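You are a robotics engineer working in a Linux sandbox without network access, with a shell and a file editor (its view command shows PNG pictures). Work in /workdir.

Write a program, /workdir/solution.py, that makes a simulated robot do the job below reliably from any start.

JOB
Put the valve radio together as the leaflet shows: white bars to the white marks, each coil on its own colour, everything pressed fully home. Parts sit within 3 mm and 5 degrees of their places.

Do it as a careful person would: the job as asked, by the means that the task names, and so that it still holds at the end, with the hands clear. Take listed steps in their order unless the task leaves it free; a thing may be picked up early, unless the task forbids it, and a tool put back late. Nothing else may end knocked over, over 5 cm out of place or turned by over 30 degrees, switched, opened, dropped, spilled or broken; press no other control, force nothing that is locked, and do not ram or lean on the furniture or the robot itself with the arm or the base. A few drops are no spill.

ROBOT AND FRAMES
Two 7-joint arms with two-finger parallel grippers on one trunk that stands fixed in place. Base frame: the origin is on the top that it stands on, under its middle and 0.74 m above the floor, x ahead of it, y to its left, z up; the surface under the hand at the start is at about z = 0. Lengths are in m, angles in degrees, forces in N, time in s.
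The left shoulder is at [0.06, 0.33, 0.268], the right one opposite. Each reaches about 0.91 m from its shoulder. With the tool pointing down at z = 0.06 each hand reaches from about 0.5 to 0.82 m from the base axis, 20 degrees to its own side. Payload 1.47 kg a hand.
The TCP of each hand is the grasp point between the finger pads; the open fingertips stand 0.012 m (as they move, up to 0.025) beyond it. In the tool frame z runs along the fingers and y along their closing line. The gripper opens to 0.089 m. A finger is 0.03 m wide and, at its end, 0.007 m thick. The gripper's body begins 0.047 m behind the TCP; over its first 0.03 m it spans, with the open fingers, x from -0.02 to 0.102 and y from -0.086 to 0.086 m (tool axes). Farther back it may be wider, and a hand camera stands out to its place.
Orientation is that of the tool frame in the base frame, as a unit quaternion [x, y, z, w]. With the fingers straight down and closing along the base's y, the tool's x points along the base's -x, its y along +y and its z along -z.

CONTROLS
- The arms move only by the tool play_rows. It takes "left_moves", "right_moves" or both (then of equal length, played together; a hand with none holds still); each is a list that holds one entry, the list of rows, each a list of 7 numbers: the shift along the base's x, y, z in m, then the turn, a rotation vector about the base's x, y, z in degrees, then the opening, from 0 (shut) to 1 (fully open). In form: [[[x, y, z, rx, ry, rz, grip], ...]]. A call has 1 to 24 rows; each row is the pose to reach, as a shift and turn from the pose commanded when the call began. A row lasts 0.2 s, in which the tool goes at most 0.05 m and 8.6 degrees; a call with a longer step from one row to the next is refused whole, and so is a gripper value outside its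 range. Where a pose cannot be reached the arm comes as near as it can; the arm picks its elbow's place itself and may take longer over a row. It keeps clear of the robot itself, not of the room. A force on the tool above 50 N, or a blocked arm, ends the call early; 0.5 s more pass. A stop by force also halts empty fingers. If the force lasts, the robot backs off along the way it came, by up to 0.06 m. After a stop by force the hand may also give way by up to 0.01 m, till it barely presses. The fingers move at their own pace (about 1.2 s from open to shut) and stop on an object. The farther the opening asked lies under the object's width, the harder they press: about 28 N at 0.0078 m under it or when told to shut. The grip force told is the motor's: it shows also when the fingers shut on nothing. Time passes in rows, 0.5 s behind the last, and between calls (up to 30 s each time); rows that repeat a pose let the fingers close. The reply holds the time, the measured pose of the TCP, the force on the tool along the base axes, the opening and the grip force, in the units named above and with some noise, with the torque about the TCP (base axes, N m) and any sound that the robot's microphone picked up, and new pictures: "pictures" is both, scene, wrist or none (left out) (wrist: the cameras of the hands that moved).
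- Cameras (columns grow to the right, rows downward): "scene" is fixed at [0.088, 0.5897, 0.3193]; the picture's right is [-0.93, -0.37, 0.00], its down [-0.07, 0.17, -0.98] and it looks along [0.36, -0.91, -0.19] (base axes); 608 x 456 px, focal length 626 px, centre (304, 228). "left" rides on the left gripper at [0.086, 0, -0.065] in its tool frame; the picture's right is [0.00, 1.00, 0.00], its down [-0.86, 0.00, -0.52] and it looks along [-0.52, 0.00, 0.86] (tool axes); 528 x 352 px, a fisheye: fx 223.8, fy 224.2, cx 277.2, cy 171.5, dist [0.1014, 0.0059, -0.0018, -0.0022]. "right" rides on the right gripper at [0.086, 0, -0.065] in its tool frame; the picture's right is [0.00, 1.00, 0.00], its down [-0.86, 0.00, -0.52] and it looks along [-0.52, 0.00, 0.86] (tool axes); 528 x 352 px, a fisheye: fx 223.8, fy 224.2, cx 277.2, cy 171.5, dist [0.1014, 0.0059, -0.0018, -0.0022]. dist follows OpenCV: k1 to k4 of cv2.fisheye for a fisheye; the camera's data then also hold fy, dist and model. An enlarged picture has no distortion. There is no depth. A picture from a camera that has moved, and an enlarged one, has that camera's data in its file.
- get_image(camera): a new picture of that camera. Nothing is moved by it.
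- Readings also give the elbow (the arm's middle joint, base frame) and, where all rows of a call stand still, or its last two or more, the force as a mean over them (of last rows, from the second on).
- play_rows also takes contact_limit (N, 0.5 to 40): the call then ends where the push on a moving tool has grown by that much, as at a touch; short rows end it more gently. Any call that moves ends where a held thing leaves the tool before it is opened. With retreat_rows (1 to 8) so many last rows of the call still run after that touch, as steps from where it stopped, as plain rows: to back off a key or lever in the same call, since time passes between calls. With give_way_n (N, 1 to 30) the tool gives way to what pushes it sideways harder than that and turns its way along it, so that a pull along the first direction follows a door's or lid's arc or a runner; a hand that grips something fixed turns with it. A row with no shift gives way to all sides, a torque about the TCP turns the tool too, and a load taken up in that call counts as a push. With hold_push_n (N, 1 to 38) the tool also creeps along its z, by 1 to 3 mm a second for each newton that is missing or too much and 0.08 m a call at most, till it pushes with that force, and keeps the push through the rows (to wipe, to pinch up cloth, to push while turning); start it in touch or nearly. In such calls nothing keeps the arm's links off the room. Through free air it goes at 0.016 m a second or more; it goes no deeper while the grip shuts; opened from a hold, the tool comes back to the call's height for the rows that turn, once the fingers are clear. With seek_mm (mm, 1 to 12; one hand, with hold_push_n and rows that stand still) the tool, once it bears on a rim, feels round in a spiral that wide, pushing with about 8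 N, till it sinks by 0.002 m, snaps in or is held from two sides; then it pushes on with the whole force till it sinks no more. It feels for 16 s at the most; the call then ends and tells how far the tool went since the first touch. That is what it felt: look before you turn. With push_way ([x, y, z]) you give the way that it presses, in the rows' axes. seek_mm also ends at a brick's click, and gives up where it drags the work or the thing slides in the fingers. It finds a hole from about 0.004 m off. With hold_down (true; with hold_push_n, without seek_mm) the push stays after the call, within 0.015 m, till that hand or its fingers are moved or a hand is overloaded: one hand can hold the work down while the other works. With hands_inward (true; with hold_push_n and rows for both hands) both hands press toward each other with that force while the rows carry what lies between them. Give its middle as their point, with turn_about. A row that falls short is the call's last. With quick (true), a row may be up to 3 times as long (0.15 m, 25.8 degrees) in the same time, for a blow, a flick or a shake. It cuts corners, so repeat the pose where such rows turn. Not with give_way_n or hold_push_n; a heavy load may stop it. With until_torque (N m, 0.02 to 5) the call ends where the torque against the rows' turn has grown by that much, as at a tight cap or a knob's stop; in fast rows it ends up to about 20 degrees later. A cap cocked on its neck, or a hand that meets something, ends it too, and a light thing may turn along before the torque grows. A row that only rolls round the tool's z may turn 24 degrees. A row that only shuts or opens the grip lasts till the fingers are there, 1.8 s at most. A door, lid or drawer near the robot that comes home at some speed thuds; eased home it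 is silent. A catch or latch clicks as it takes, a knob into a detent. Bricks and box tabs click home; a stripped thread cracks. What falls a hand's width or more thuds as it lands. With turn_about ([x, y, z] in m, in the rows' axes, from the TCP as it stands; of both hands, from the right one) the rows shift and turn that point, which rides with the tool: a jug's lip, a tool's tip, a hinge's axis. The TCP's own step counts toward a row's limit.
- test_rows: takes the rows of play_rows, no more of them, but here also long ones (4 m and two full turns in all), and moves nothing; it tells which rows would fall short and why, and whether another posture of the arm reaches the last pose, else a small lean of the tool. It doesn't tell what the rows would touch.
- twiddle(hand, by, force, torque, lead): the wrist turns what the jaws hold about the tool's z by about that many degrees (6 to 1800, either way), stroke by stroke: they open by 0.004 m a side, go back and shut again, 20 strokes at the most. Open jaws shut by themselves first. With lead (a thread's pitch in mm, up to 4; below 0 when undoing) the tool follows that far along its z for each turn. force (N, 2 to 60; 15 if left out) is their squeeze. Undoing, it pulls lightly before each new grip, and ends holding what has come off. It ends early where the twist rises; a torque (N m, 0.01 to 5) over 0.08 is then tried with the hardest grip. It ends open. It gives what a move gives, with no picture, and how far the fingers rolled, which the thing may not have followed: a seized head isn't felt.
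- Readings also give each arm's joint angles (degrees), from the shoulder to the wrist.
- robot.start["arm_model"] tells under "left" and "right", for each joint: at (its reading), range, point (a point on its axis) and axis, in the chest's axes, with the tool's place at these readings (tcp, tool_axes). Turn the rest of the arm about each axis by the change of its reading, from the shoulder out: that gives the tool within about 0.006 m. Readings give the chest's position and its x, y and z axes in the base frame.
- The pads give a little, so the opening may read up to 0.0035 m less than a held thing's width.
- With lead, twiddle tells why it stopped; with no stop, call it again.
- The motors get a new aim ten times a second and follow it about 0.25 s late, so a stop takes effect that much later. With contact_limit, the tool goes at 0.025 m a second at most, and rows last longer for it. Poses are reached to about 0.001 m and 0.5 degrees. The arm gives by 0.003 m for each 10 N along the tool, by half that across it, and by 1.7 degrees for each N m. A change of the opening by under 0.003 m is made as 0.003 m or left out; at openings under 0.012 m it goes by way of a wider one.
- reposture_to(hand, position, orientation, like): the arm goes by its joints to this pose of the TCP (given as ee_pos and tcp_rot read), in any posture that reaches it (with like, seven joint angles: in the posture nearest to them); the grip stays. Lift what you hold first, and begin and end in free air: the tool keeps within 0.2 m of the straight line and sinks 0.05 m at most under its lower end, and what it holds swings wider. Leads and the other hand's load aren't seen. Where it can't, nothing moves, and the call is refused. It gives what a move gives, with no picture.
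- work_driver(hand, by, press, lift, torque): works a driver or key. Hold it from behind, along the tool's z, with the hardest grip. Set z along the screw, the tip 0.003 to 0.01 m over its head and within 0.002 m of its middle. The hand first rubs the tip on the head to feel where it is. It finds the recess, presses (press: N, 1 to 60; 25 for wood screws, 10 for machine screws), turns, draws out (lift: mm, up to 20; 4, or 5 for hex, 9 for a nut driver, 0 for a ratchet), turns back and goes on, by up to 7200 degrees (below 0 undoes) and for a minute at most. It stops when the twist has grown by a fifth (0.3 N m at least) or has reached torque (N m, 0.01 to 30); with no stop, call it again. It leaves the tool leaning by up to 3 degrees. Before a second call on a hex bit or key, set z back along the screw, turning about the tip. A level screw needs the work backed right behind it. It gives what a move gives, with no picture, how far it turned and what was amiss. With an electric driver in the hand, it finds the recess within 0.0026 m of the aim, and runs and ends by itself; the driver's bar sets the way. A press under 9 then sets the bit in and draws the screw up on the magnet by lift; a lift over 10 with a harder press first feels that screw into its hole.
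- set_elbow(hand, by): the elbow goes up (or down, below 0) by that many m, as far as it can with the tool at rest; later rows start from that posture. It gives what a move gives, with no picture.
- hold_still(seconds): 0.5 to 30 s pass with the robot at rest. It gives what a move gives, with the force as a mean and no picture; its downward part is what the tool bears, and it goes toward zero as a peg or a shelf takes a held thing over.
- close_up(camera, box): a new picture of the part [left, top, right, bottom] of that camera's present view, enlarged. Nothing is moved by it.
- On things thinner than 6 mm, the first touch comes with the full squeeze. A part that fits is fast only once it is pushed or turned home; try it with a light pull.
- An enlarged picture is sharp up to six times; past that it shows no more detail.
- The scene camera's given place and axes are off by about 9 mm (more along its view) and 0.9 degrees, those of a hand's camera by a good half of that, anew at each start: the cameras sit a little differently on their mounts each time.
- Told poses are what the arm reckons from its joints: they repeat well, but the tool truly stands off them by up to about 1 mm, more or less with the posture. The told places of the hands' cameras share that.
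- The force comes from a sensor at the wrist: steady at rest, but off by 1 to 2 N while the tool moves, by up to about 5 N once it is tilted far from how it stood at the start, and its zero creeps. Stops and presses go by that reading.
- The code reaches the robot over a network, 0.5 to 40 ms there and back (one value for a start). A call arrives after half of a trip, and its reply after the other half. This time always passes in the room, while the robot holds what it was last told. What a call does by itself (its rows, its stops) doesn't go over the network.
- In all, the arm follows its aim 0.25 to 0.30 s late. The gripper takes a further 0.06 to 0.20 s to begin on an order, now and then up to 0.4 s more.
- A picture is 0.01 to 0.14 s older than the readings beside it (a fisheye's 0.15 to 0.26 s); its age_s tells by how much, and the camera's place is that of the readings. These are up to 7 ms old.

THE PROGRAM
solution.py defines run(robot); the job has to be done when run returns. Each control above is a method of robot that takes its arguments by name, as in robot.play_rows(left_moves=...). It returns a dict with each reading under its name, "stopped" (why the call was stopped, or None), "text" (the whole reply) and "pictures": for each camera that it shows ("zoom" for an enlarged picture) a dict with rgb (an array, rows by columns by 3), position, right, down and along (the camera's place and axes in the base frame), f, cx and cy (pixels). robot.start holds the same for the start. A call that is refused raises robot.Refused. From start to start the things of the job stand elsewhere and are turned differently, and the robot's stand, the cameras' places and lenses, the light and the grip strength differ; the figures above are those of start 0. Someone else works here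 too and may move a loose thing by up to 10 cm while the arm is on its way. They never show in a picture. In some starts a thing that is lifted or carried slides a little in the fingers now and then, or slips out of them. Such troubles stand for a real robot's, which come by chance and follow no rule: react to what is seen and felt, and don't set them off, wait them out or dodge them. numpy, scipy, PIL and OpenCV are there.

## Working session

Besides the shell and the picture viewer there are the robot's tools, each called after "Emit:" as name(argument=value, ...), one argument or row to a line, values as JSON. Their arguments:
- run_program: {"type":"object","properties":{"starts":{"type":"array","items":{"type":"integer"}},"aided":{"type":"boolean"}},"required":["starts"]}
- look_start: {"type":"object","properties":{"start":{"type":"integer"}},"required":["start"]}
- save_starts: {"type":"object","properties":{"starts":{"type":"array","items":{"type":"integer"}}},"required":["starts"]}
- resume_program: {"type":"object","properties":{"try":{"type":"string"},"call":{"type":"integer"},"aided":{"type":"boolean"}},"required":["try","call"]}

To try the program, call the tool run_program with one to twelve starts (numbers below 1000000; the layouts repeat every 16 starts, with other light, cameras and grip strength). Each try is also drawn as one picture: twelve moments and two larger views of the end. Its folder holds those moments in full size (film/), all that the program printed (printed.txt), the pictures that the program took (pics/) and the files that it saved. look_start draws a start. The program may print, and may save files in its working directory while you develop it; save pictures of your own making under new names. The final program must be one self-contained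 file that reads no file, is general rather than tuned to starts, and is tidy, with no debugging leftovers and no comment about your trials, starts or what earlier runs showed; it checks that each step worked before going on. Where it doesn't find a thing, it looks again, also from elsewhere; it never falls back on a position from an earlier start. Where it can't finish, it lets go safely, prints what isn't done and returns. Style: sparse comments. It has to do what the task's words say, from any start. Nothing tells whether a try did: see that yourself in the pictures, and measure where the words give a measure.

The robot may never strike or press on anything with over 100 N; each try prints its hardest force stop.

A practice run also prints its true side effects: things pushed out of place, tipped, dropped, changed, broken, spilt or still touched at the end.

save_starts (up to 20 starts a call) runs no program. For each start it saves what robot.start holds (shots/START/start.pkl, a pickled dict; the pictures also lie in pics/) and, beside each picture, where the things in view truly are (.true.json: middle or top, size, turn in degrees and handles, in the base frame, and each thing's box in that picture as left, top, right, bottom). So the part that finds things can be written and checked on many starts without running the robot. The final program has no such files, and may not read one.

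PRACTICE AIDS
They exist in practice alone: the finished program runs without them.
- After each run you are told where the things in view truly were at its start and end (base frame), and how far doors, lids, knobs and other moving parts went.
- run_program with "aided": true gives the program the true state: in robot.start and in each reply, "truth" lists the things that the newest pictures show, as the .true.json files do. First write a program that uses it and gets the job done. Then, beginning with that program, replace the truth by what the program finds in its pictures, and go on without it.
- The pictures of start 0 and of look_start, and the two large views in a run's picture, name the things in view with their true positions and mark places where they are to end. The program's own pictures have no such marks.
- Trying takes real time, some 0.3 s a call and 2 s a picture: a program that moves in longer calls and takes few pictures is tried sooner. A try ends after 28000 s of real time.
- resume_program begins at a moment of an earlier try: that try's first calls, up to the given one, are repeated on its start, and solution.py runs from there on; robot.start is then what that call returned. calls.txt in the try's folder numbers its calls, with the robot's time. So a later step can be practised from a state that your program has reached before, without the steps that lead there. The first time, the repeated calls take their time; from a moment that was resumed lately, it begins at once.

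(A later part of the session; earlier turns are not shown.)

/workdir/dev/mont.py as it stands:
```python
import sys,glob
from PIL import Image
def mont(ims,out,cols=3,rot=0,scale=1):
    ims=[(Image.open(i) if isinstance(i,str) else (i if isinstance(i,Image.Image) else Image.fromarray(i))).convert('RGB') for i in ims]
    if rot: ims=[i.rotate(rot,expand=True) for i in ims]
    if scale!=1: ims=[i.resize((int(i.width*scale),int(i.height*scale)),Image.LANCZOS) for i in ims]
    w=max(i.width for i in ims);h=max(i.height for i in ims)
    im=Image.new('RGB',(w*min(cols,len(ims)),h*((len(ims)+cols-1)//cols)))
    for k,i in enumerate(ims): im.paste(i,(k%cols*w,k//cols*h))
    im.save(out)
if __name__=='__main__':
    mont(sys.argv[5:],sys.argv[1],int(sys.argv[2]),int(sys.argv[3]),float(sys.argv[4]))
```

```bash
cd /workdir; ls; ls dev runs; cat dev/base1.py; echo ------; cat dev/kin2.py; echo ------; cat dev/vis0.py
```

```text
dev
pics
runs
shots
solution.py
start0
v
dev:
XL.pkl
ba.pkl
ba.py
base0.py
base1.py
kin.py
kin2.py
mont.py
vis0.py

runs:
002_start0
003_start0
004_start14
005_start0
006_start0
007_start0
008_start0
009_start0
010_start0
011_start0
import numpy as np, pickle, time
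from scipy.spatial.transform import Rotation as R
from PIL import Image
DOWN = R.from_quat([0,1,0,0])
class Arm:
    def __init__(s, robot, side):
        s.r, s.side = robot, side
        s.p = np.array(robot.start[side+'_ee_pos'],float); s.q = R.from_quat(robot.start[side+'_tcp_rot']); s.g=1.0
        s.last=robot.start
    def go(s, p=None, q=None, g=None, step=0.04, **kw):
        p = s.p if p is None else np.array(p,float); q = s.q if q is None else q; g = s.g if g is None else g
        d=p-s.p; rv=(q*s.q.inv()).as_rotvec(degrees=True)
        n=int(max(1,np.ceil(np.linalg.norm(d)/step),np.ceil(np.linalg.norm(rv)/8)))
        rows=[[*(d*k/n),*(rv*k/n),g] for k in range(1,n+1)]
        rows.append(rows[-1])
        out=s.r.play_rows(**{s.side+'_moves':[[[float(v) for v in r] for r in rows]]},**kw)
        s.p,s.q,s.g=p,q,g; s.last=out
        pass
        return out
def ori(yaw=0,pitch=0): return R.from_euler('z',yaw,degrees=True)*R.from_euler('y',pitch,degrees=True)*DOWN
def project(pic,P):
    d=np.atleast_2d(P)-pic['position']; x,y,z=d@pic['right'],d@pic['down'],d@pic['along']
    if pic.get('model')=='fisheye':
        r=np.hypot(x,y); th=np.arctan2(r,z); k=pic['dist']; t2=th*th
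        s=th*(1+t2*(k[0]+t2*(k[1]+t2*(k[2]+t2*k[3]))))/np.maximum(r,1e-9)
    else: s=1/z
    return np.stack([pic['cx']+pic['f']*x*s,pic['cy']+pic.get('fy',pic['f'])*y*s],-1)
S=[]
def camnow(robot,A):
    pic=dict(robot.start['pictures'][A.side]); q0=R.from_quat(robot.start[A.side+'_tcp_rot']); d=A.q*q0.inv()
    pic['position']=A.p+d.apply(pic['position']-np.array(robot.start[A.side+'_ee_pos']))
    for k in ('right','down','along'): pic[k]=d.apply(pic[k])
    return pic
def shot(robot,A,pts,tag='',margin=4):
    uv=project(camnow(robot,A),np.array(pts,float)); lo=uv.min(0)-margin; hi=uv.max(0)+margin
    box=[int(max(0,lo[0])),int(max(0,lo[1])),int(min(528,hi[0])),int(min(352,hi[1]))]
    z=robot.close_up(camera=A.side,box=box)['pictures']['zoom']; z.update(tag=tag,side=A.side,box=box,cmd=(A.p.copy(),A.q.as_quat()),read={k:v for k,v in A.last.items() if k.startswith(A.side)}); S.append(z); return z
def full(robot,A,tag=''):
    z=robot.get_image(camera=A.side)['pictures'][A.side]; z.update(tag=tag,side=A.side,cmd=(A.p.copy(),A.q.as_quat()),read={k:v for k,v in A.last.items() if k.startswith(A.side)}); S.append(z); return z
def cube(c,h):
    h=np.broadcast_to(h,3)
    return np.array(c)+np.array([[i,j,k] for i in(-1,1) for j in(-1,1) for k in(-1,1)])*h
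def still(robot,A,t=0.6): A.last=robot.hold_still(seconds=t); return A.last
import numpy as np
def rz(a):
    a=np.radians(a);c,s=np.cos(a),np.sin(a);return np.array([[c,-s,0],[s,c,0],[0,0,1]])
def ry(a):
    a=np.radians(a);c,s=np.cos(a),np.sin(a);return np.array([[c,0,s],[0,1,0],[-s,0,c]])
SG={'right':np.ones(7),'left':np.array([-1,1,-1,1,-1,1,-1.])}
SH={'right':np.array([0.06,-0.33,0.268]),'left':np.array([0.06,0.33,0.268])}
UP=np.array([0.0525,0,0.293]);FO=np.array([-0.0775,0,0.3425]);WR=np.array([-0.076,0,0.2468])
LO=np.array([-175,-116,-175,-3,-175,-95,-175]);HI=np.array([175,118,175,181,175,178,175])
def frames(side,q):
    q=np.array(q)*SG[side];S=SH[side]
    R1=rz(q[0]);R2=R1@ry(q[1]);R3=R2@rz(q[2]);E=S+R3@UP;R4=R3@ry(q[3]);W=E+R4@FO;R5=R4@rz(q[4]);R6=R5@ry(q[5]);T=W+R6@WR
    return [(R1,S),(R2,S),(R3,E),(R4,E),(R5,W),(R6,W),(R6@rz(q[6]+180),T)]
def ik(side,p,Rt,q7s=np.arange(-172,173,4.),m=3):
    out=[];a,b=np.linalg.norm(UP),np.linalg.norm(FO)
    for q7 in q7s:
        R6=Rt@rz(-180-q7);d=p-R6@WR-SH[side];c=(d@d-a*a-b*b)/(2*a*b)
        if abs(c)>1: continue
        q4=np.degrees(np.arccos(c)+np.arctan2(UP[0],UP[2])-np.arctan2(FO[0],FO[2]))
        e=ry(-q4)@UP+FO;d6=R6.T@d;h=np.hypot(d6[0],d6[2])
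        if abs(e[2])>h: continue
        for sg in(1,-1):
            q6=np.degrees(-np.arctan2(d6[0],d6[2])+sg*np.arccos(e[2]/h));v=ry(q6)@d6
            q5=np.degrees(np.arctan2(0,e[0])-np.arctan2(v[1],v[0]))
            R3=R6@ry(-q6)@rz(-q5)@ry(-q4)
            for s2 in(1,-1):
                q=np.array([np.degrees(np.arctan2(s2*R3[1,2],s2*R3[0,2])),s2*np.degrees(np.arccos(np.clip(R3[2,2],-1,1))),np.degrees(np.arctan2(s2*R3[2,1],-s2*R3[2,0])),q4,q5,q6,q7])
                q[[4,5]]=(q[[4,5]]+180)%360-180
                if (q>LO+m).all() and (q<HI-m).all(): out.append(q*SG[side])
    return np.array(out).reshape(-1,7)
CAPS=[(0,[0,0,-0.26],[0,0,-0.09],0.046),(0,[0,0,-0.09],[0,0.0,0],0.048),(0,[0,0,0],[0,0.075,0],0.052),(1,[0,0.09,0],[0,0.08,0.1],0.04),(1,[0,0.07,0.11],[0,0,0.15],0.045),(2,[-0.0525,0,-0.14],[-0.0525,0,-0.07],0.045),(2,[0,0,0],[0,-0.07,0],0.048),(3,[0,-0.085,0],[-0.0775,-0.075,0.12],0.034),(3,[-0.0775,-0.06,0.125],[-0.0775,0,0.125],0.043),(4,[0,0,-0.21],[0,0,-0.14],0.042),(4,[0,-0.03,-0.11],[0,-0.07,-0.06],0.025),(4,[0,-0.07,-0.06],[0,-0.06,0],0.03),(4,[0,-0.05,0],[0,0,0],0.04),(5,[0,0,0],[-0.076,0,0.0],0.042),(6,[0,0,-0.25],[0,0,-0.09],0.04)]
def spheres(side,q):
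    F=frames(side,q); t=np.linspace(0,1,4)[:,None]
    return np.concatenate([F[i][1]+(np.array(a)*(1-t)+t*b)@F[i][0].T for i,a,b,r in CAPS]),np.repeat([c[3] for c in CAPS],4),np.repeat([c[0] for c in CAPS],4)
LOG=open('log.txt','w')
def log(*a): print(*a,file=LOG,flush=True)
def brief(o,side='right'):
    extra=[l for l in o['text'].split('\n') if not l.startswith(('left_','right_','chest','time')) and 'joints allow' not in l]
    return f"t={o['time']} p={o[side+'_ee_pos']} F={o[side+'_contact_force']} T={o[side+'_ft_torque']} w={o[side+'_width']} g={o[side+'_grip_force']} {extra}"
def jump(A,p,q):
    Q=ik(A.side,np.array(p,float),q.as_matrix(),np.arange(-170,171,2.))
    def cost(x):
        P,r,_=spheres(A.side,x); x=x*SG[A.side]
        return abs(x[2])+abs(x[4])+5000*max(0,-0.51-(P[:,1]-r).min())
    b=min(Q,key=cost); t=time.time()
    o=A.r.reposture_to(hand=A.side,position=[float(v) for v in p],orientation=[float(v) for v in q.as_quat()],like=[float(v) for v in b])
    A.p,A.q,A.last=np.array(p,float),q,o
    if VERB: log('jump',np.round(p,4),b.round(0),np.round(o[A.side+'_joint angles']-b),brief(o,A.side))
    return o
VERB=True
RED=np.array([0.28217,-0.32548,0]);U=np.array([0.0407,0.9992,0]);Bk=np.array([0.9992,-0.0407,0]);Z=np.array([0,0,1.]);BY=-2.33
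C=np.array([0.3233,-0.0655,0])
------
import numpy as np
def rz(a):
    a=np.radians(a);c,s=np.cos(a),np.sin(a);return np.array([[c,-s,0],[s,c,0],[0,0,1]])
def ry(a):
    a=np.radians(a);c,s=np.cos(a),np.sin(a);return np.array([[c,0,s],[0,1,0],[-s,0,c]])
SG={'right':np.ones(7),'left':np.array([-1,1,-1,1,-1,1,-1.])}
SH={'right':np.array([0.06,-0.33,0.268]),'left':np.array([0.06,0.33,0.268])}
UP=np.array([0.0525,0,0.293]);FO=np.array([-0.0775,0,0.3425]);WR=np.array([-0.076,0,0.2468])
LO=np.array([-175,-116,-175,-3,-175,-95,-175]);HI=np.array([175,118,175,181,175,178,175])
def frames(side,q):
    q=np.array(q)*SG[side];S=SH[side]
    R1=rz(q[0]);R2=R1@ry(q[1]);R3=R2@rz(q[2]);E=S+R3@UP;R4=R3@ry(q[3]);W=E+R4@FO;R5=R4@rz(q[4]);R6=R5@ry(q[5]);T=W+R6@WR
    return [(R1,S),(R2,S),(R3,E),(R4,E),(R5,W),(R6,W),(R6@rz(q[6]+180),T)]
def ik(side,p,Rt,q7s=np.arange(-172,173,4.),m=3):
    out=[];a,b=np.linalg.norm(UP),np.linalg.norm(FO)
    for q7 in q7s:
        R6=Rt@rz(-180-q7);d=p-R6@WR-SH[side];c=(d@d-a*a-b*b)/(2*a*b)
        if abs(c)>1: continue
        q4=np.degrees(np.arccos(c)+np.arctan2(UP[0],UP[2])-np.arctan2(FO[0],FO[2]))
        e=ry(-q4)@UP+FO;d6=R6.T@d;h=np.hypot(d6[0],d6[2])
        if abs(e[2])>h: continue
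        for sg in(1,-1):
            q6=np.degrees(-np.arctan2(d6[0],d6[2])+sg*np.arccos(e[2]/h));v=ry(q6)@d6
            q5=np.degrees(np.arctan2(0,e[0])-np.arctan2(v[1],v[0]))
            R3=R6@ry(-q6)@rz(-q5)@ry(-q4)
            for s2 in(1,-1):
                q=np.array([np.degrees(np.arctan2(s2*R3[1,2],s2*R3[0,2])),s2*np.degrees(np.arccos(np.clip(R3[2,2],-1,1))),np.degrees(np.arctan2(s2*R3[2,1],-s2*R3[2,0])),q4,q5,q6,q7])
                q[[4,5]]=(q[[4,5]]+180)%360-180
                if (q>LO+m).all() and (q<HI-m).all(): out.append(q*SG[side])
    return np.array(out).reshape(-1,7)
CAPS=[(0,[0,0,-0.26],[0,0,-0.09],0.046),(0,[0,0,-0.09],[0,0.0,0],0.048),(0,[0,0,0],[0,0.075,0],0.052),(1,[0,0.09,0],[0,0.08,0.1],0.04),(1,[0,0.07,0.11],[0,0,0.15],0.045),(2,[-0.0525,0,-0.14],[-0.0525,0,-0.07],0.045),(2,[0,0,0],[0,-0.07,0],0.048),(3,[0,-0.085,0],[-0.0775,-0.075,0.12],0.034),(3,[-0.0775,-0.06,0.125],[-0.0775,0,0.125],0.043),(4,[0,0,-0.21],[0,0,-0.14],0.042),(4,[0,-0.03,-0.11],[0,-0.07,-0.06],0.025),(4,[0,-0.07,-0.06],[0,-0.06,0],0.03),(4,[0,-0.05,0],[0,0,0],0.04),(5,[0,0,0],[-0.076,0,0.0],0.042),(6,[0,0,-0.25],[0,0,-0.09],0.04)]
def spheres(side,q):
    F=frames(side,q); t=np.linspace(0,1,4)[:,None]
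    return np.concatenate([F[i][1]+(np.array(a)*(1-t)+t*b)@F[i][0].T for i,a,b,r in CAPS]),np.repeat([c[3] for c in CAPS],4),np.repeat([c[0] for c in CAPS],4)
------
import numpy as np, cv2, pickle, sys
from scipy.spatial.transform import Rotation as R
from scipy.optimize import least_squares
from PIL import Image
sys.path.insert(0,'/workdir/dev')
from mont import mont
np.set_printoptions(precision=4,suppress=True,linewidth=170)
class View:
    def __init__(s,pic,X=np.zeros(6)):
        s.pic=pic; s.rgb=pic['rgb'].astype(np.float32)
        s.R0=R.from_matrix(np.stack([pic['right'],pic['down'],pic['along']],1)).as_matrix(); s.p0=np.array(pic['position']); s.set(X)
    def set(s,X):
        s.R=s.R0@R.from_rotvec(X[3:6]).as_matrix(); s.p=s.p0+s.R0@X[:3]; return s
    def project(s,P):
        pic=s.pic; d=(np.asarray(P)-s.p)@s.R; x,y,z=d[...,0],d[...,1],d[...,2]
        if pic.get('model')=='fisheye':
            r=np.hypot(x,y); th=np.arctan2(r,z); k=pic['dist']; t2=th*th
            sc=th*(1+t2*(k[0]+t2*(k[1]+t2*(k[2]+t2*k[3]))))/np.maximum(r,1e-9)
        else: sc=1/z
        return np.stack([pic['cx']-.5+pic['f']*x*sc,pic['cy']-.5+pic.get('fy',pic['f'])*y*sc],-1)
    def sample(s,P):
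        uv=s.project(P).astype(np.float32)
        return cv2.remap(s.rgb,uv[...,0],uv[...,1],cv2.INTER_CUBIC)
    def ortho(s,c,hx,hy,res):
        x=np.arange(hx,-hx-res/2,-res); y=np.arange(hy,-hy-res/2,-res)
        P=np.stack(np.broadcast_arrays(c[0]+x[:,None],c[1]+y[None],c[2]),-1)
        return s.sample(P),P
def u8(a): return np.clip(a,0,255).astype(np.uint8)
def ring(v,c,r0,r1,res=0.0002,it=6):
    c=np.array(c,float)
    for _ in range(it):
        im,P=v.ortho(c,r1+0.001,r1+0.001,res); im=cv2.GaussianBlur(im,(0,0),1.0)
        gx=-np.gradient(im,axis=0); gy=-np.gradient(im,axis=1)
        d=P[...,:2]-c[:2]; r=np.hypot(d[...,0],d[...,1]); w=np.clip((r1-r)/0.0006,0,1)*np.clip((r-r0)/0.0006,0,1)
        a=(gy*gy).sum(-1)*w; b=-(gx*gy).sum(-1)*w; e=(gx*gx).sum(-1)*w
        A=np.array([[a.sum(),b.sum()],[b.sum(),e.sum()]])+1e-6*np.eye(2)
        st=np.linalg.solve(A,[(a*d[...,0]+b*d[...,1]).sum(),(b*d[...,0]+e*d[...,1]).sum()])
        c[:2]+=st
        tang=((a*d[...,0]**2+2*b*d[...,0]*d[...,1]+e*d[...,1]**2)/np.maximum(r,1e-5)**2).sum()/np.trace(A)
    return c,tang if np.trace(A)>1 else 1
def edges(v,P,N,reach,step=0.0001,sm=0.0003):
    t=np.arange(-reach,reach+step/2,step); Q=P[:,None]+N[:,None]*t[None,:,None]
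    im=v.sample(Q); im=cv2.GaussianBlur(im,(0,0),sm/step,sigmaY=1.0); g=np.linalg.norm(np.gradient(im,axis=1),axis=-1)
    k=g[:,2:-2].argmax(1)+2; return Q[np.arange(len(P)),k],g[np.arange(len(P)),k]
def circle(v,c,r,reach=0.002):
    c=np.array(c,float); a=np.linspace(0,2*np.pi,120,endpoint=False); N=np.c_[np.cos(a),np.sin(a),0*a]
    for rr in (reach,reach,min(reach,0.001),min(reach,0.0006)):
        Q,w=edges(v,c+r*N,N,rr)
        s=least_squares(lambda p:np.hypot(Q[:,0]-p[0],Q[:,1]-p[1])-p[2],[c[0],c[1],r],loss='cauchy',f_scale=1e-4,x_scale=1e-3); c[:2]=s.x[:2]; r=s.x[2]
    return c,r,np.mean(abs(s.fun)<1.5e-4)
def tri(rays):
    A=np.zeros((3,3));b=np.zeros(3)
    for o,p in rays:
        d=(p-o)/np.linalg.norm(p-o); M=np.eye(3)-np.outer(d,d);A+=M;b+=M@o
    return np.linalg.solve(A,b)
HOLES=np.array([[x+a,y+b,z] for x,y,z in [(55,104,45),(55,38,45),(55,-28,45),(55,-98,45),(0,96,50),(0,19,50)] for a,b in ((6,4.5),(6,-4.5),(-5,6.5),(-5,-6.5))]+[[0,-42.75,45],[0,-55.25,45],[0,-99,45],[0,-109,45]])/1000+[0,0,0.0002]
def calib(Ss,C=np.array([0.323,-0.065,0])):
    V=[View(z) for z in Ss]; obs=[]
    for i,v in enumerate(V):
        im,P=v.ortho(C+[0,0,0.046],0.105,0.155,0.0005); g=im.mean(-1); d=cv2.GaussianBlur(g,(0,0),4)-cv2.GaussianBlur(g,(0,0),2.5); d=cv2.dilate(d,np.ones((5,5)))
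        sc=sum(np.roll(d,(int(round(h[0]/.0005)),int(round(h[1]/.0005))),(0,1)) for h in HOLES)[180:241,280:341]; r,c=np.unravel_index(sc.argmax(),sc.shape); off=np.array([30-r,30-c,0])*.0005
        for j,h in enumerate(HOLES):
            c,t=ring(v,C+h+off,0.0005,0.0045)
            if t<0.06: obs.append((i,j,*v.project(c)))
    obs=np.array(obs); I=obs[:,0].astype(int);J=obs[:,1].astype(int)
    def res(p):
        N=p[12:].reshape(-1,6);out=[];H=R.from_rotvec(p[9:12]).apply(HOLES)+C+p[6:9]
        for i,v in enumerate(V):
            v.set(p[:6]); v.p=v.p+N[i,:3]; v.R=R.from_rotvec(N[i,3:]).as_matrix()@v.R
            out.append(((v.project(H[J[I==i]])-obs[I==i,2:4])/0.1).ravel())
        return np.concatenate(out+[(N/[2e-4,2e-4,2e-4,4e-4,4e-4,4e-4]).ravel()])
    p=least_squares(res,np.zeros(12+6*len(V)),loss='soft_l1',x_scale='jac').x
    print(len(obs),p[:3]*1e3,np.degrees(p[3:6]),p[6:9]*1e3,np.degrees(p[9:12])); return p[:6]
def plane(v,c,a,b,ha,hb,res,grid=0.01,gain=1.5):
    s=np.arange(-ha,ha,res); t=np.arange(hb,-hb,-res); P=np.array(c)+s[None,:,None]*np.array(a)+t[:,None,None]*np.array(b)
    im=u8(255*(np.clip(v.sample(P),0,255)/255)**(1/gain)).copy(); o=im.copy()
    for k in range(-20,21):
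        x=int(round((k*grid+ha)/res)); y=int(round((hb-k*grid)/res)); col=(255,0,0) if k==0 else (0,255,255)
        cv2.line(o,(x,0),(x,9999),col);cv2.line(o,(0,y),(9999,y),col); cv2.putText(im,str(int(k*grid*1000)),(0,y),0,0.35,(255,255,0))
    return u8(0.75*im+0.25*o)
```

```bash
cd /workdir; cat dev/ba.py; echo -----; cat dev/mont.py; echo -----; cat solution.py | tail -80; ls shots/0 shots/0/pics; cat shots/0/pics/000_right.true.json | head -c 3000
```

```text
import sys;sys.path.insert(0,'dev')
from vis0 import *
S=[z for z in pickle.load(open('runs/005_start0/S.pkl','rb')) if z['tag']=='chassis']
px=[(148,104),(178,104),(141,141),(178,141),(369,105),(400,105),(365,142),(406,142),(591,106),(622,106),(585,143),(629,143),(827,107),(857,107),(819,145),(863,145),(169,288),(199,288),(161,325),(206,325),(431,289),(462,289),(424,326),(469,326),(655,312),(697,312),(844,313),(877,313)]
px[3]=(185,141);px[6]=(363,142)
C=np.array([0.323,-0.065,0])
H=np.array([[(312-r)*.0003,(507-c)*.0003,0.043] for c,r in px]); H[16:24,2]=0.047
V=[View(z) for z in S]
g=lambda im: cv2.GaussianBlur(im,(0,0),1)-cv2.GaussianBlur(im,(0,0),8)
T=g(V[3].ortho([0.323+0.1-312*.0003,-0.065+.15-507*.0003,0.043],0.085,0.135,0.0005)[0])
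X=np.zeros(6)
for rnd in range(2):
  obs=[]
  for i,v in enumerate(V):
    v.set(X)
    if rnd==0:
        im=g(v.ortho([0.323,-0.065,0.043],0.105,0.155,0.0005)[0])
        m=cv2.matchTemplate(im,T,cv2.TM_CCORR); r,c=np.unravel_index(m.argmax(),m.shape); off=np.array([(40-r)*.0005,(40-c)*.0005,0])
    else: off=0
    for j,h in enumerate(H):
        c,t=ring(v,C+h+off,0.0005,0.0045)
        if t<0.1: obs.append((i,j,*v.project(c),t))
  obs=np.array(obs); I=obs[:,0].astype(int);J=obs[:,1].astype(int)
  def res(p,full=False):
    X=p[:6];Hh=p[9:9+84].reshape(-1,3);N=p[93:].reshape(-1,6);out=[]
    for i,v in enumerate(V):
        v.set(X); v.p=v.p+N[i,:3]; v.R=R.from_rotvec(N[i,3:]).as_matrix()@v.R
        c=np.array([v.pic['cx'],v.pic['cy']])
        out.append((((v.project(C+Hh[J[I==i]])-c)*(1+p[6])+c+p[7:9]-obs[I==i,2:4])/0.1).ravel())
    if full: return out
    return np.concatenate(out+[(N/[5e-4,5e-4,5e-4,1e-3,1e-3,1e-3]).ravel(),p[7:9]])
  s=least_squares(res,np.r_[X,0,0,0,H.ravel(),np.zeros(6*len(V))],loss='soft_l1',x_scale='jac'); p=s.x; X=p[:6];H=p[9:93].reshape(-1,3)
  print(len(obs),np.median(obs[:,4]),X[:3]*1e3,np.degrees(X[3:]),p[6:9],[round(float(np.sqrt(np.mean(o**2))*.1),2) for o in res(p,True)])
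print((H*1e3).round(2).reshape(7,12)); N=p[93:].reshape(-1,6); print(np.c_[N[:,:3]*1e3,np.degrees(N[:,3:])].round(2))
pickle.dump((X,H,N),open('dev/ba.pkl','wb'))
-----
import sys,glob
from PIL import Image
def mont(ims,out,cols=3,rot=0,scale=1):
    ims=[(Image.open(i) if isinstance(i,str) else (i if isinstance(i,Image.Image) else Image.fromarray(i))).convert('RGB') for i in ims]
    if rot: ims=[i.rotate(rot,expand=True) for i in ims]
    if scale!=1: ims=[i.resize((int(i.width*scale),int(i.height*scale)),Image.LANCZOS) for i in ims]
    w=max(i.width for i in ims);h=max(i.height for i in ims)
    im=Image.new('RGB',(w*min(cols,len(ims)),h*((len(ims)+cols-1)//cols)))
    for k,i in enumerate(ims): im.paste(i,(k%cols*w,k//cols*h))
    im.save(out)
if __name__=='__main__':
    mont(sys.argv[5:],sys.argv[1],int(sys.argv[2]),int(sys.argv[3]),float(sys.argv[4]))
-----
    pic['position']=A.p+d.apply(pic['position']-np.array(robot.start[A.side+'_ee_pos']))
    for k in ('right','down','along'): pic[k]=d.apply(pic[k])
    return pic
def shot(robot,A,pts,tag='',margin=4):
    uv=project(camnow(robot,A),np.array(pts,float)); lo=uv.min(0)-margin; hi=uv.max(0)+margin
    box=[int(max(0,lo[0])),int(max(0,lo[1])),int(min(528,hi[0])),int(min(352,hi[1]))]
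    z=robot.close_up(camera=A.side,box=box)['pictures']['zoom']; z.update(tag=tag,side=A.side,box=box,cmd=(A.p.copy(),A.q.as_quat()),read={k:v for k,v in A.last.items() if k.startswith(A.side)}); S.append(z); return z
def full(robot,A,tag=''):
    z=robot.get_image(camera=A.side)['pictures'][A.side]; z.update(tag=tag,side=A.side,cmd=(A.p.copy(),A.q.as_quat()),read={k:v for k,v in A.last.items() if k.startswith(A.side)}); S.append(z); return z
def cube(c,h):
    h=np.broadcast_to(h,3)
    return np.array(c)+np.array([[i,j,k] for i in(-1,1) for j in(-1,1) for k in(-1,1)])*h
def still(robot,A,t=0.6): A.last=robot.hold_still(seconds=t); return A.last
import numpy as np
def rz(a):
    a=np.radians(a);c,s=np.cos(a),np.sin(a);return np.array([[c,-s,0],[s,c,0],[0,0,1]])
def ry(a):
    a=np.radians(a);c,s=np.cos(a),np.sin(a);return np.array([[c,0,s],[0,1,0],[-s,0,c]])
SG={'right':np.ones(7),'left':np.array([-1,1,-1,1,-1,1,-1.])}
SH={'right':np.array([0.06,-0.33,0.268]),'left':np.array([0.06,0.33,0.268])}
UP=np.array([0.0525,0,0.293]);FO=np.array([-0.0775,0,0.3425]);WR=np.array([-0.076,0,0.2468])
LO=np.array([-175,-116,-175,-3,-175,-95,-175]);HI=np.array([175,118,175,181,175,178,175])
def frames(side,q):
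    q=np.array(q)*SG[side];S=SH[side]
    R1=rz(q[0]);R2=R1@ry(q[1]);R3=R2@rz(q[2]);E=S+R3@UP;R4=R3@ry(q[3]);W=E+R4@FO;R5=R4@rz(q[4]);R6=R5@ry(q[5]);T=W+R6@WR
    return [(R1,S),(R2,S),(R3,E),(R4,E),(R5,W),(R6,W),(R6@rz(q[6]+180),T)]
def ik(side,p,Rt,q7s=np.arange(-172,173,4.),m=3):
    out=[];a,b=np.linalg.norm(UP),np.linalg.norm(FO)
    for q7 in q7s:
        R6=Rt@rz(-180-q7);d=p-R6@WR-SH[side];c=(d@d-a*a-b*b)/(2*a*b)
        if abs(c)>1: continue
        q4=np.degrees(np.arccos(c)+np.arctan2(UP[0],UP[2])-np.arctan2(FO[0],FO[2]))
        e=ry(-q4)@UP+FO;d6=R6.T@d;h=np.hypot(d6[0],d6[2])
        if abs(e[2])>h: continue
        for sg in(1,-1):
            q6=np.degrees(-np.arctan2(d6[0],d6[2])+sg*np.arccos(e[2]/h));v=ry(q6)@d6
            q5=np.degrees(np.arctan2(0,e[0])-np.arctan2(v[1],v[0]))
            R3=R6@ry(-q6)@rz(-q5)@ry(-q4)
            for s2 in(1,-1):
                q=np.array([np.degrees(np.arctan2(s2*R3[1,2],s2*R3[0,2])),s2*np.degrees(np.arccos(np.clip(R3[2,2],-1,1))),np.degrees(np.arctan2(s2*R3[2,1],-s2*R3[2,0])),q4,q5,q6,q7])
                q[[4,5]]=(q[[4,5]]+180)%360-180
                if (q>LO+m).all() and (q<HI-m).all(): out.append(q*SG[side])
    return np.array(out).reshape(-1,7)
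CAPS=[(0,[0,0,-0.26],[0,0,-0.09],0.046),(0,[0,0,-0.09],[0,0.0,0],0.048),(0,[0,0,0],[0,0.075,0],0.052),(1,[0,0.09,0],[0,0.08,0.1],0.04),(1,[0,0.07,0.11],[0,0,0.15],0.045),(2,[-0.0525,0,-0.14],[-0.0525,0,-0.07],0.045),(2,[0,0,0],[0,-0.07,0],0.048),(3,[0,-0.085,0],[-0.0775,-0.075,0.12],0.034),(3,[-0.0775,-0.06,0.125],[-0.0775,0,0.125],0.043),(4,[0,0,-0.21],[0,0,-0.14],0.042),(4,[0,-0.03,-0.11],[0,-0.07,-0.06],0.025),(4,[0,-0.07,-0.06],[0,-0.06,0],0.03),(4,[0,-0.05,0],[0,0,0],0.04),(5,[0,0,0],[-0.076,0,0.0],0.042),(6,[0,0,-0.25],[0,0,-0.09],0.04)]
def spheres(side,q):
    F=frames(side,q); t=np.linspace(0,1,4)[:,None]
    return np.concatenate([F[i][1]+(np.array(a)*(1-t)+t*b)@F[i][0].T for i,a,b,r in CAPS]),np.repeat([c[3] for c in CAPS],4),np.repeat([c[0] for c in CAPS],4)
LOG=open('log.txt','w')
def log(*a): print(*a,file=LOG,flush=True)
def brief(o,side='right'):
    extra=[l for l in o['text'].split('\n') if not l.startswith(('left_','right_','chest','time')) and 'joints allow' not in l]
    return f"t={o['time']} p={o[side+'_ee_pos']} F={o[side+'_contact_force']} T={o[side+'_ft_torque']} w={o[side+'_width']} g={o[side+'_grip_force']} {extra}"
def jump(A,p,q):
    Q=ik(A.side,np.array(p,float),q.as_matrix(),np.arange(-170,171,2.))
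    def cost(x):
        P,r,_=spheres(A.side,x); x=x*SG[A.side]
        return abs(x[2])+abs(x[4])+5000*max(0,-0.51-(P[:,1]-r).min())
    b=min(Q,key=cost); t=time.time()
    o=A.r.reposture_to(hand=A.side,position=[float(v) for v in p],orientation=[float(v) for v in q.as_quat()],like=[float(v) for v in b])
    A.p,A.q,A.last=np.array(p,float),q,o
    if VERB: log('jump',np.round(p,4),b.round(0),np.round(o[A.side+'_joint angles']-b),brief(o,A.side))
    return o
VERB=True
RED=np.array([0.28217,-0.32548,0]);U=np.array([0.0407,0.9992,0]);Bk=np.array([0.9992,-0.0407,0]);Z=np.array([0,0,1.]);BY=-2.33
C=np.array([0.3233,-0.0655,0])
def run(robot):
    global VERB
    VERB=False
    L=Arm(robot,'left'); A=Arm(robot,'right')
    jump(L,[0.33,0.25,0.35],ori(90)); jump(A,[0.4,-0.3,0.35],ori(10,0)); jump(A,[0.4,-0.3,0.35],ori(180,0))
    def tru(P):
        T=robot.get_image(camera='right')['truth']; T=T['things'] if isinstance(T,dict) else T
        t=min(T,key=lambda t:np.linalg.norm(np.array(t['centre'][:2])-P[:2])); return t['yaw'],t['tilt']
    for name,P,z,w,y0,offs in (('v1',RED+0.062*(U+Bk),0.08,0.045,-90,(4,16,30)),('big',RED+0.062*Bk,0.093,0.055,-90,(4,16,30)),('green',RED-0.124*U,0.085,0.04,-180,(4,16,30))):
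      for off in offs:
        A.go(g=w/0.089); jump(A,P+0.18*Z,ori(y0+BY+off)); out=[tru(P)]
        A.go(P+(z+0.01)*Z); A.go(P+z*Z,contact_limit=8)
        o=A.go(g=0); out+=[o['right_width'],tru(P)]; o=A.go(P+(z+0.004)*Z); out+=[o['right_width'],tru(P)]
        o=still(robot,A,15); out+=[o['right_width'],tru(P)]
        A.go(P+z*Z); A.go(g=w/0.089); A.go(P+0.18*Z); log(name,'closing',87.7+off,*out)
shots/0:
pics
start.pkl

shots/0/pics:
000_left.json
000_left.png
000_left.true.json
000_right.json
000_right.png
000_right.true.json
000_scene.json
000_scene.png
000_scene.true.json
{"time_s": 0.0, "things": [{"name": "radio chassis", "centre": [0.323, -0.065, 0.028], "size": [0.27, 0.17, 0.056], "yaw": -90.0, "tilt": 0, "foot_top_z": [0.0, 0.056], "box": [393, 4, 544, 125]}, {"name": "small valve", "centre": [0.346, -0.267, 0.055], "size": [0.033, 0.033, 0.095], "yaw": 88.0, "tilt": 0, "foot_top_z": [0.007, 0.102], "box": [379, 60, 412, 85]}, {"name": "small valve", "centre": [0.341, -0.392, 0.055], "size": [0.033, 0.033, 0.095], "yaw": 88.0, "tilt": 0, "foot_top_z": [0.007, 0.102], "box": [305, 52, 331, 75]}, {"name": "small valve", "centre": [0.339, -0.452, 0.055], "size": [0.033, 0.033, 0.095], "yaw": 88.0, "tilt": 0, "foot_top_z": [0.007, 0.102], "box": [268, 50, 291, 72]}, {"name": "big valve", "centre": [0.344, -0.329, 0.068], "size": [0.042, 0.042, 0.121], "yaw": 88.0, "tilt": 0, "foot_top_z": [0.007, 0.128], "box": [342, 52, 384, 84]}, {"name": "red coil", "centre": [0.282, -0.326, 0.042], "size": [0.03, 0.03, 0.069], "yaw": 88.0, "tilt": 0, "foot_top_z": [0.007, 0.076], "box": [345, 13, 380, 40]}, {"name": "green coil", "centre": [0.277, -0.45, 0.042], "size": [0.03, 0.03, 0.069], "yaw": 88.0, "tilt": 0, "foot_top_z": [0.007, 0.076], "box": [271, 6, 293, 31]}, {"name":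 "screening can", "centre": [0.415, -0.368, 0.037], "size": [0.046, 0.046, 0.073], "yaw": 90.0, "tilt": 0, "foot_top_z": [0.0, 0.073], "box": [312, 89, 345, 125]}, {"name": "screening can", "centre": [0.497, -0.447, 0.037], "size": [0.046, 0.046, 0.073], "yaw": 92.0, "tilt": 0, "foot_top_z": [0.0, 0.073], "box": [270, 130, 295, 167]}, {"name": "brown crystal", "centre": [0.279, -0.39, 0.03], "size": [0.021, 0.012, 0.039], "yaw": 88.0, "tilt": 0, "foot_top_z": [0.01, 0.049], "box": [311, 18, 328, 28]}, {"name": "yellow voltage plug", "centre": [0.284, -0.264, 0.025], "size": [0.021, 0.016, 0.029], "yaw": 88.0, "tilt": 0, "foot_top_z": [0.01, 0.039], "box": [382, 27, 402, 41]}, {"name": "small cream knob", "centre": [0.414, -0.236, 0.01], "size": [0.024, 0.024, 0.019], "yaw": 113.0, "tilt": 0, "foot_top_z": [0.0, 0.019], "box": [382, 98, 398, 113]}, {"name": "big black knob", "centre": [0.41, -0.302, 0.01], "size": [0.038, 0.038, 0.019], "yaw": 92.0, "tilt": 0, "foot_top_z": [0.0, 0.019], "box": [347, 90, 371, 113]}, {"name": "small cream knob", "centre": [0.461, -0.205, 0.01], "size": [0.024, 0.024, 0.019], "yaw": 63.0, "tilt": 0, "foot_top_z": [0.0, 0.019], "box": [392, 122, 406, 136]}, {"name": "leaflet", "centre": [0.604, -0.177, 0.133], "size": [0.42, 0.193, 0.265], "yaw": -86.0, "tilt": 0, "foot_top_z": [0.0, 0.265], "box": [304, 141, 530, 315]}, {"name": "teal cell", "centre": [0.316, 0.158, 0.038], "size": [0.018, 0.018, 0.065], "yaw": 10.0, "tilt": 180, "foot_top_z": [0.006, 0.071], "box": [532, 79, 556, 96]}]}
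```

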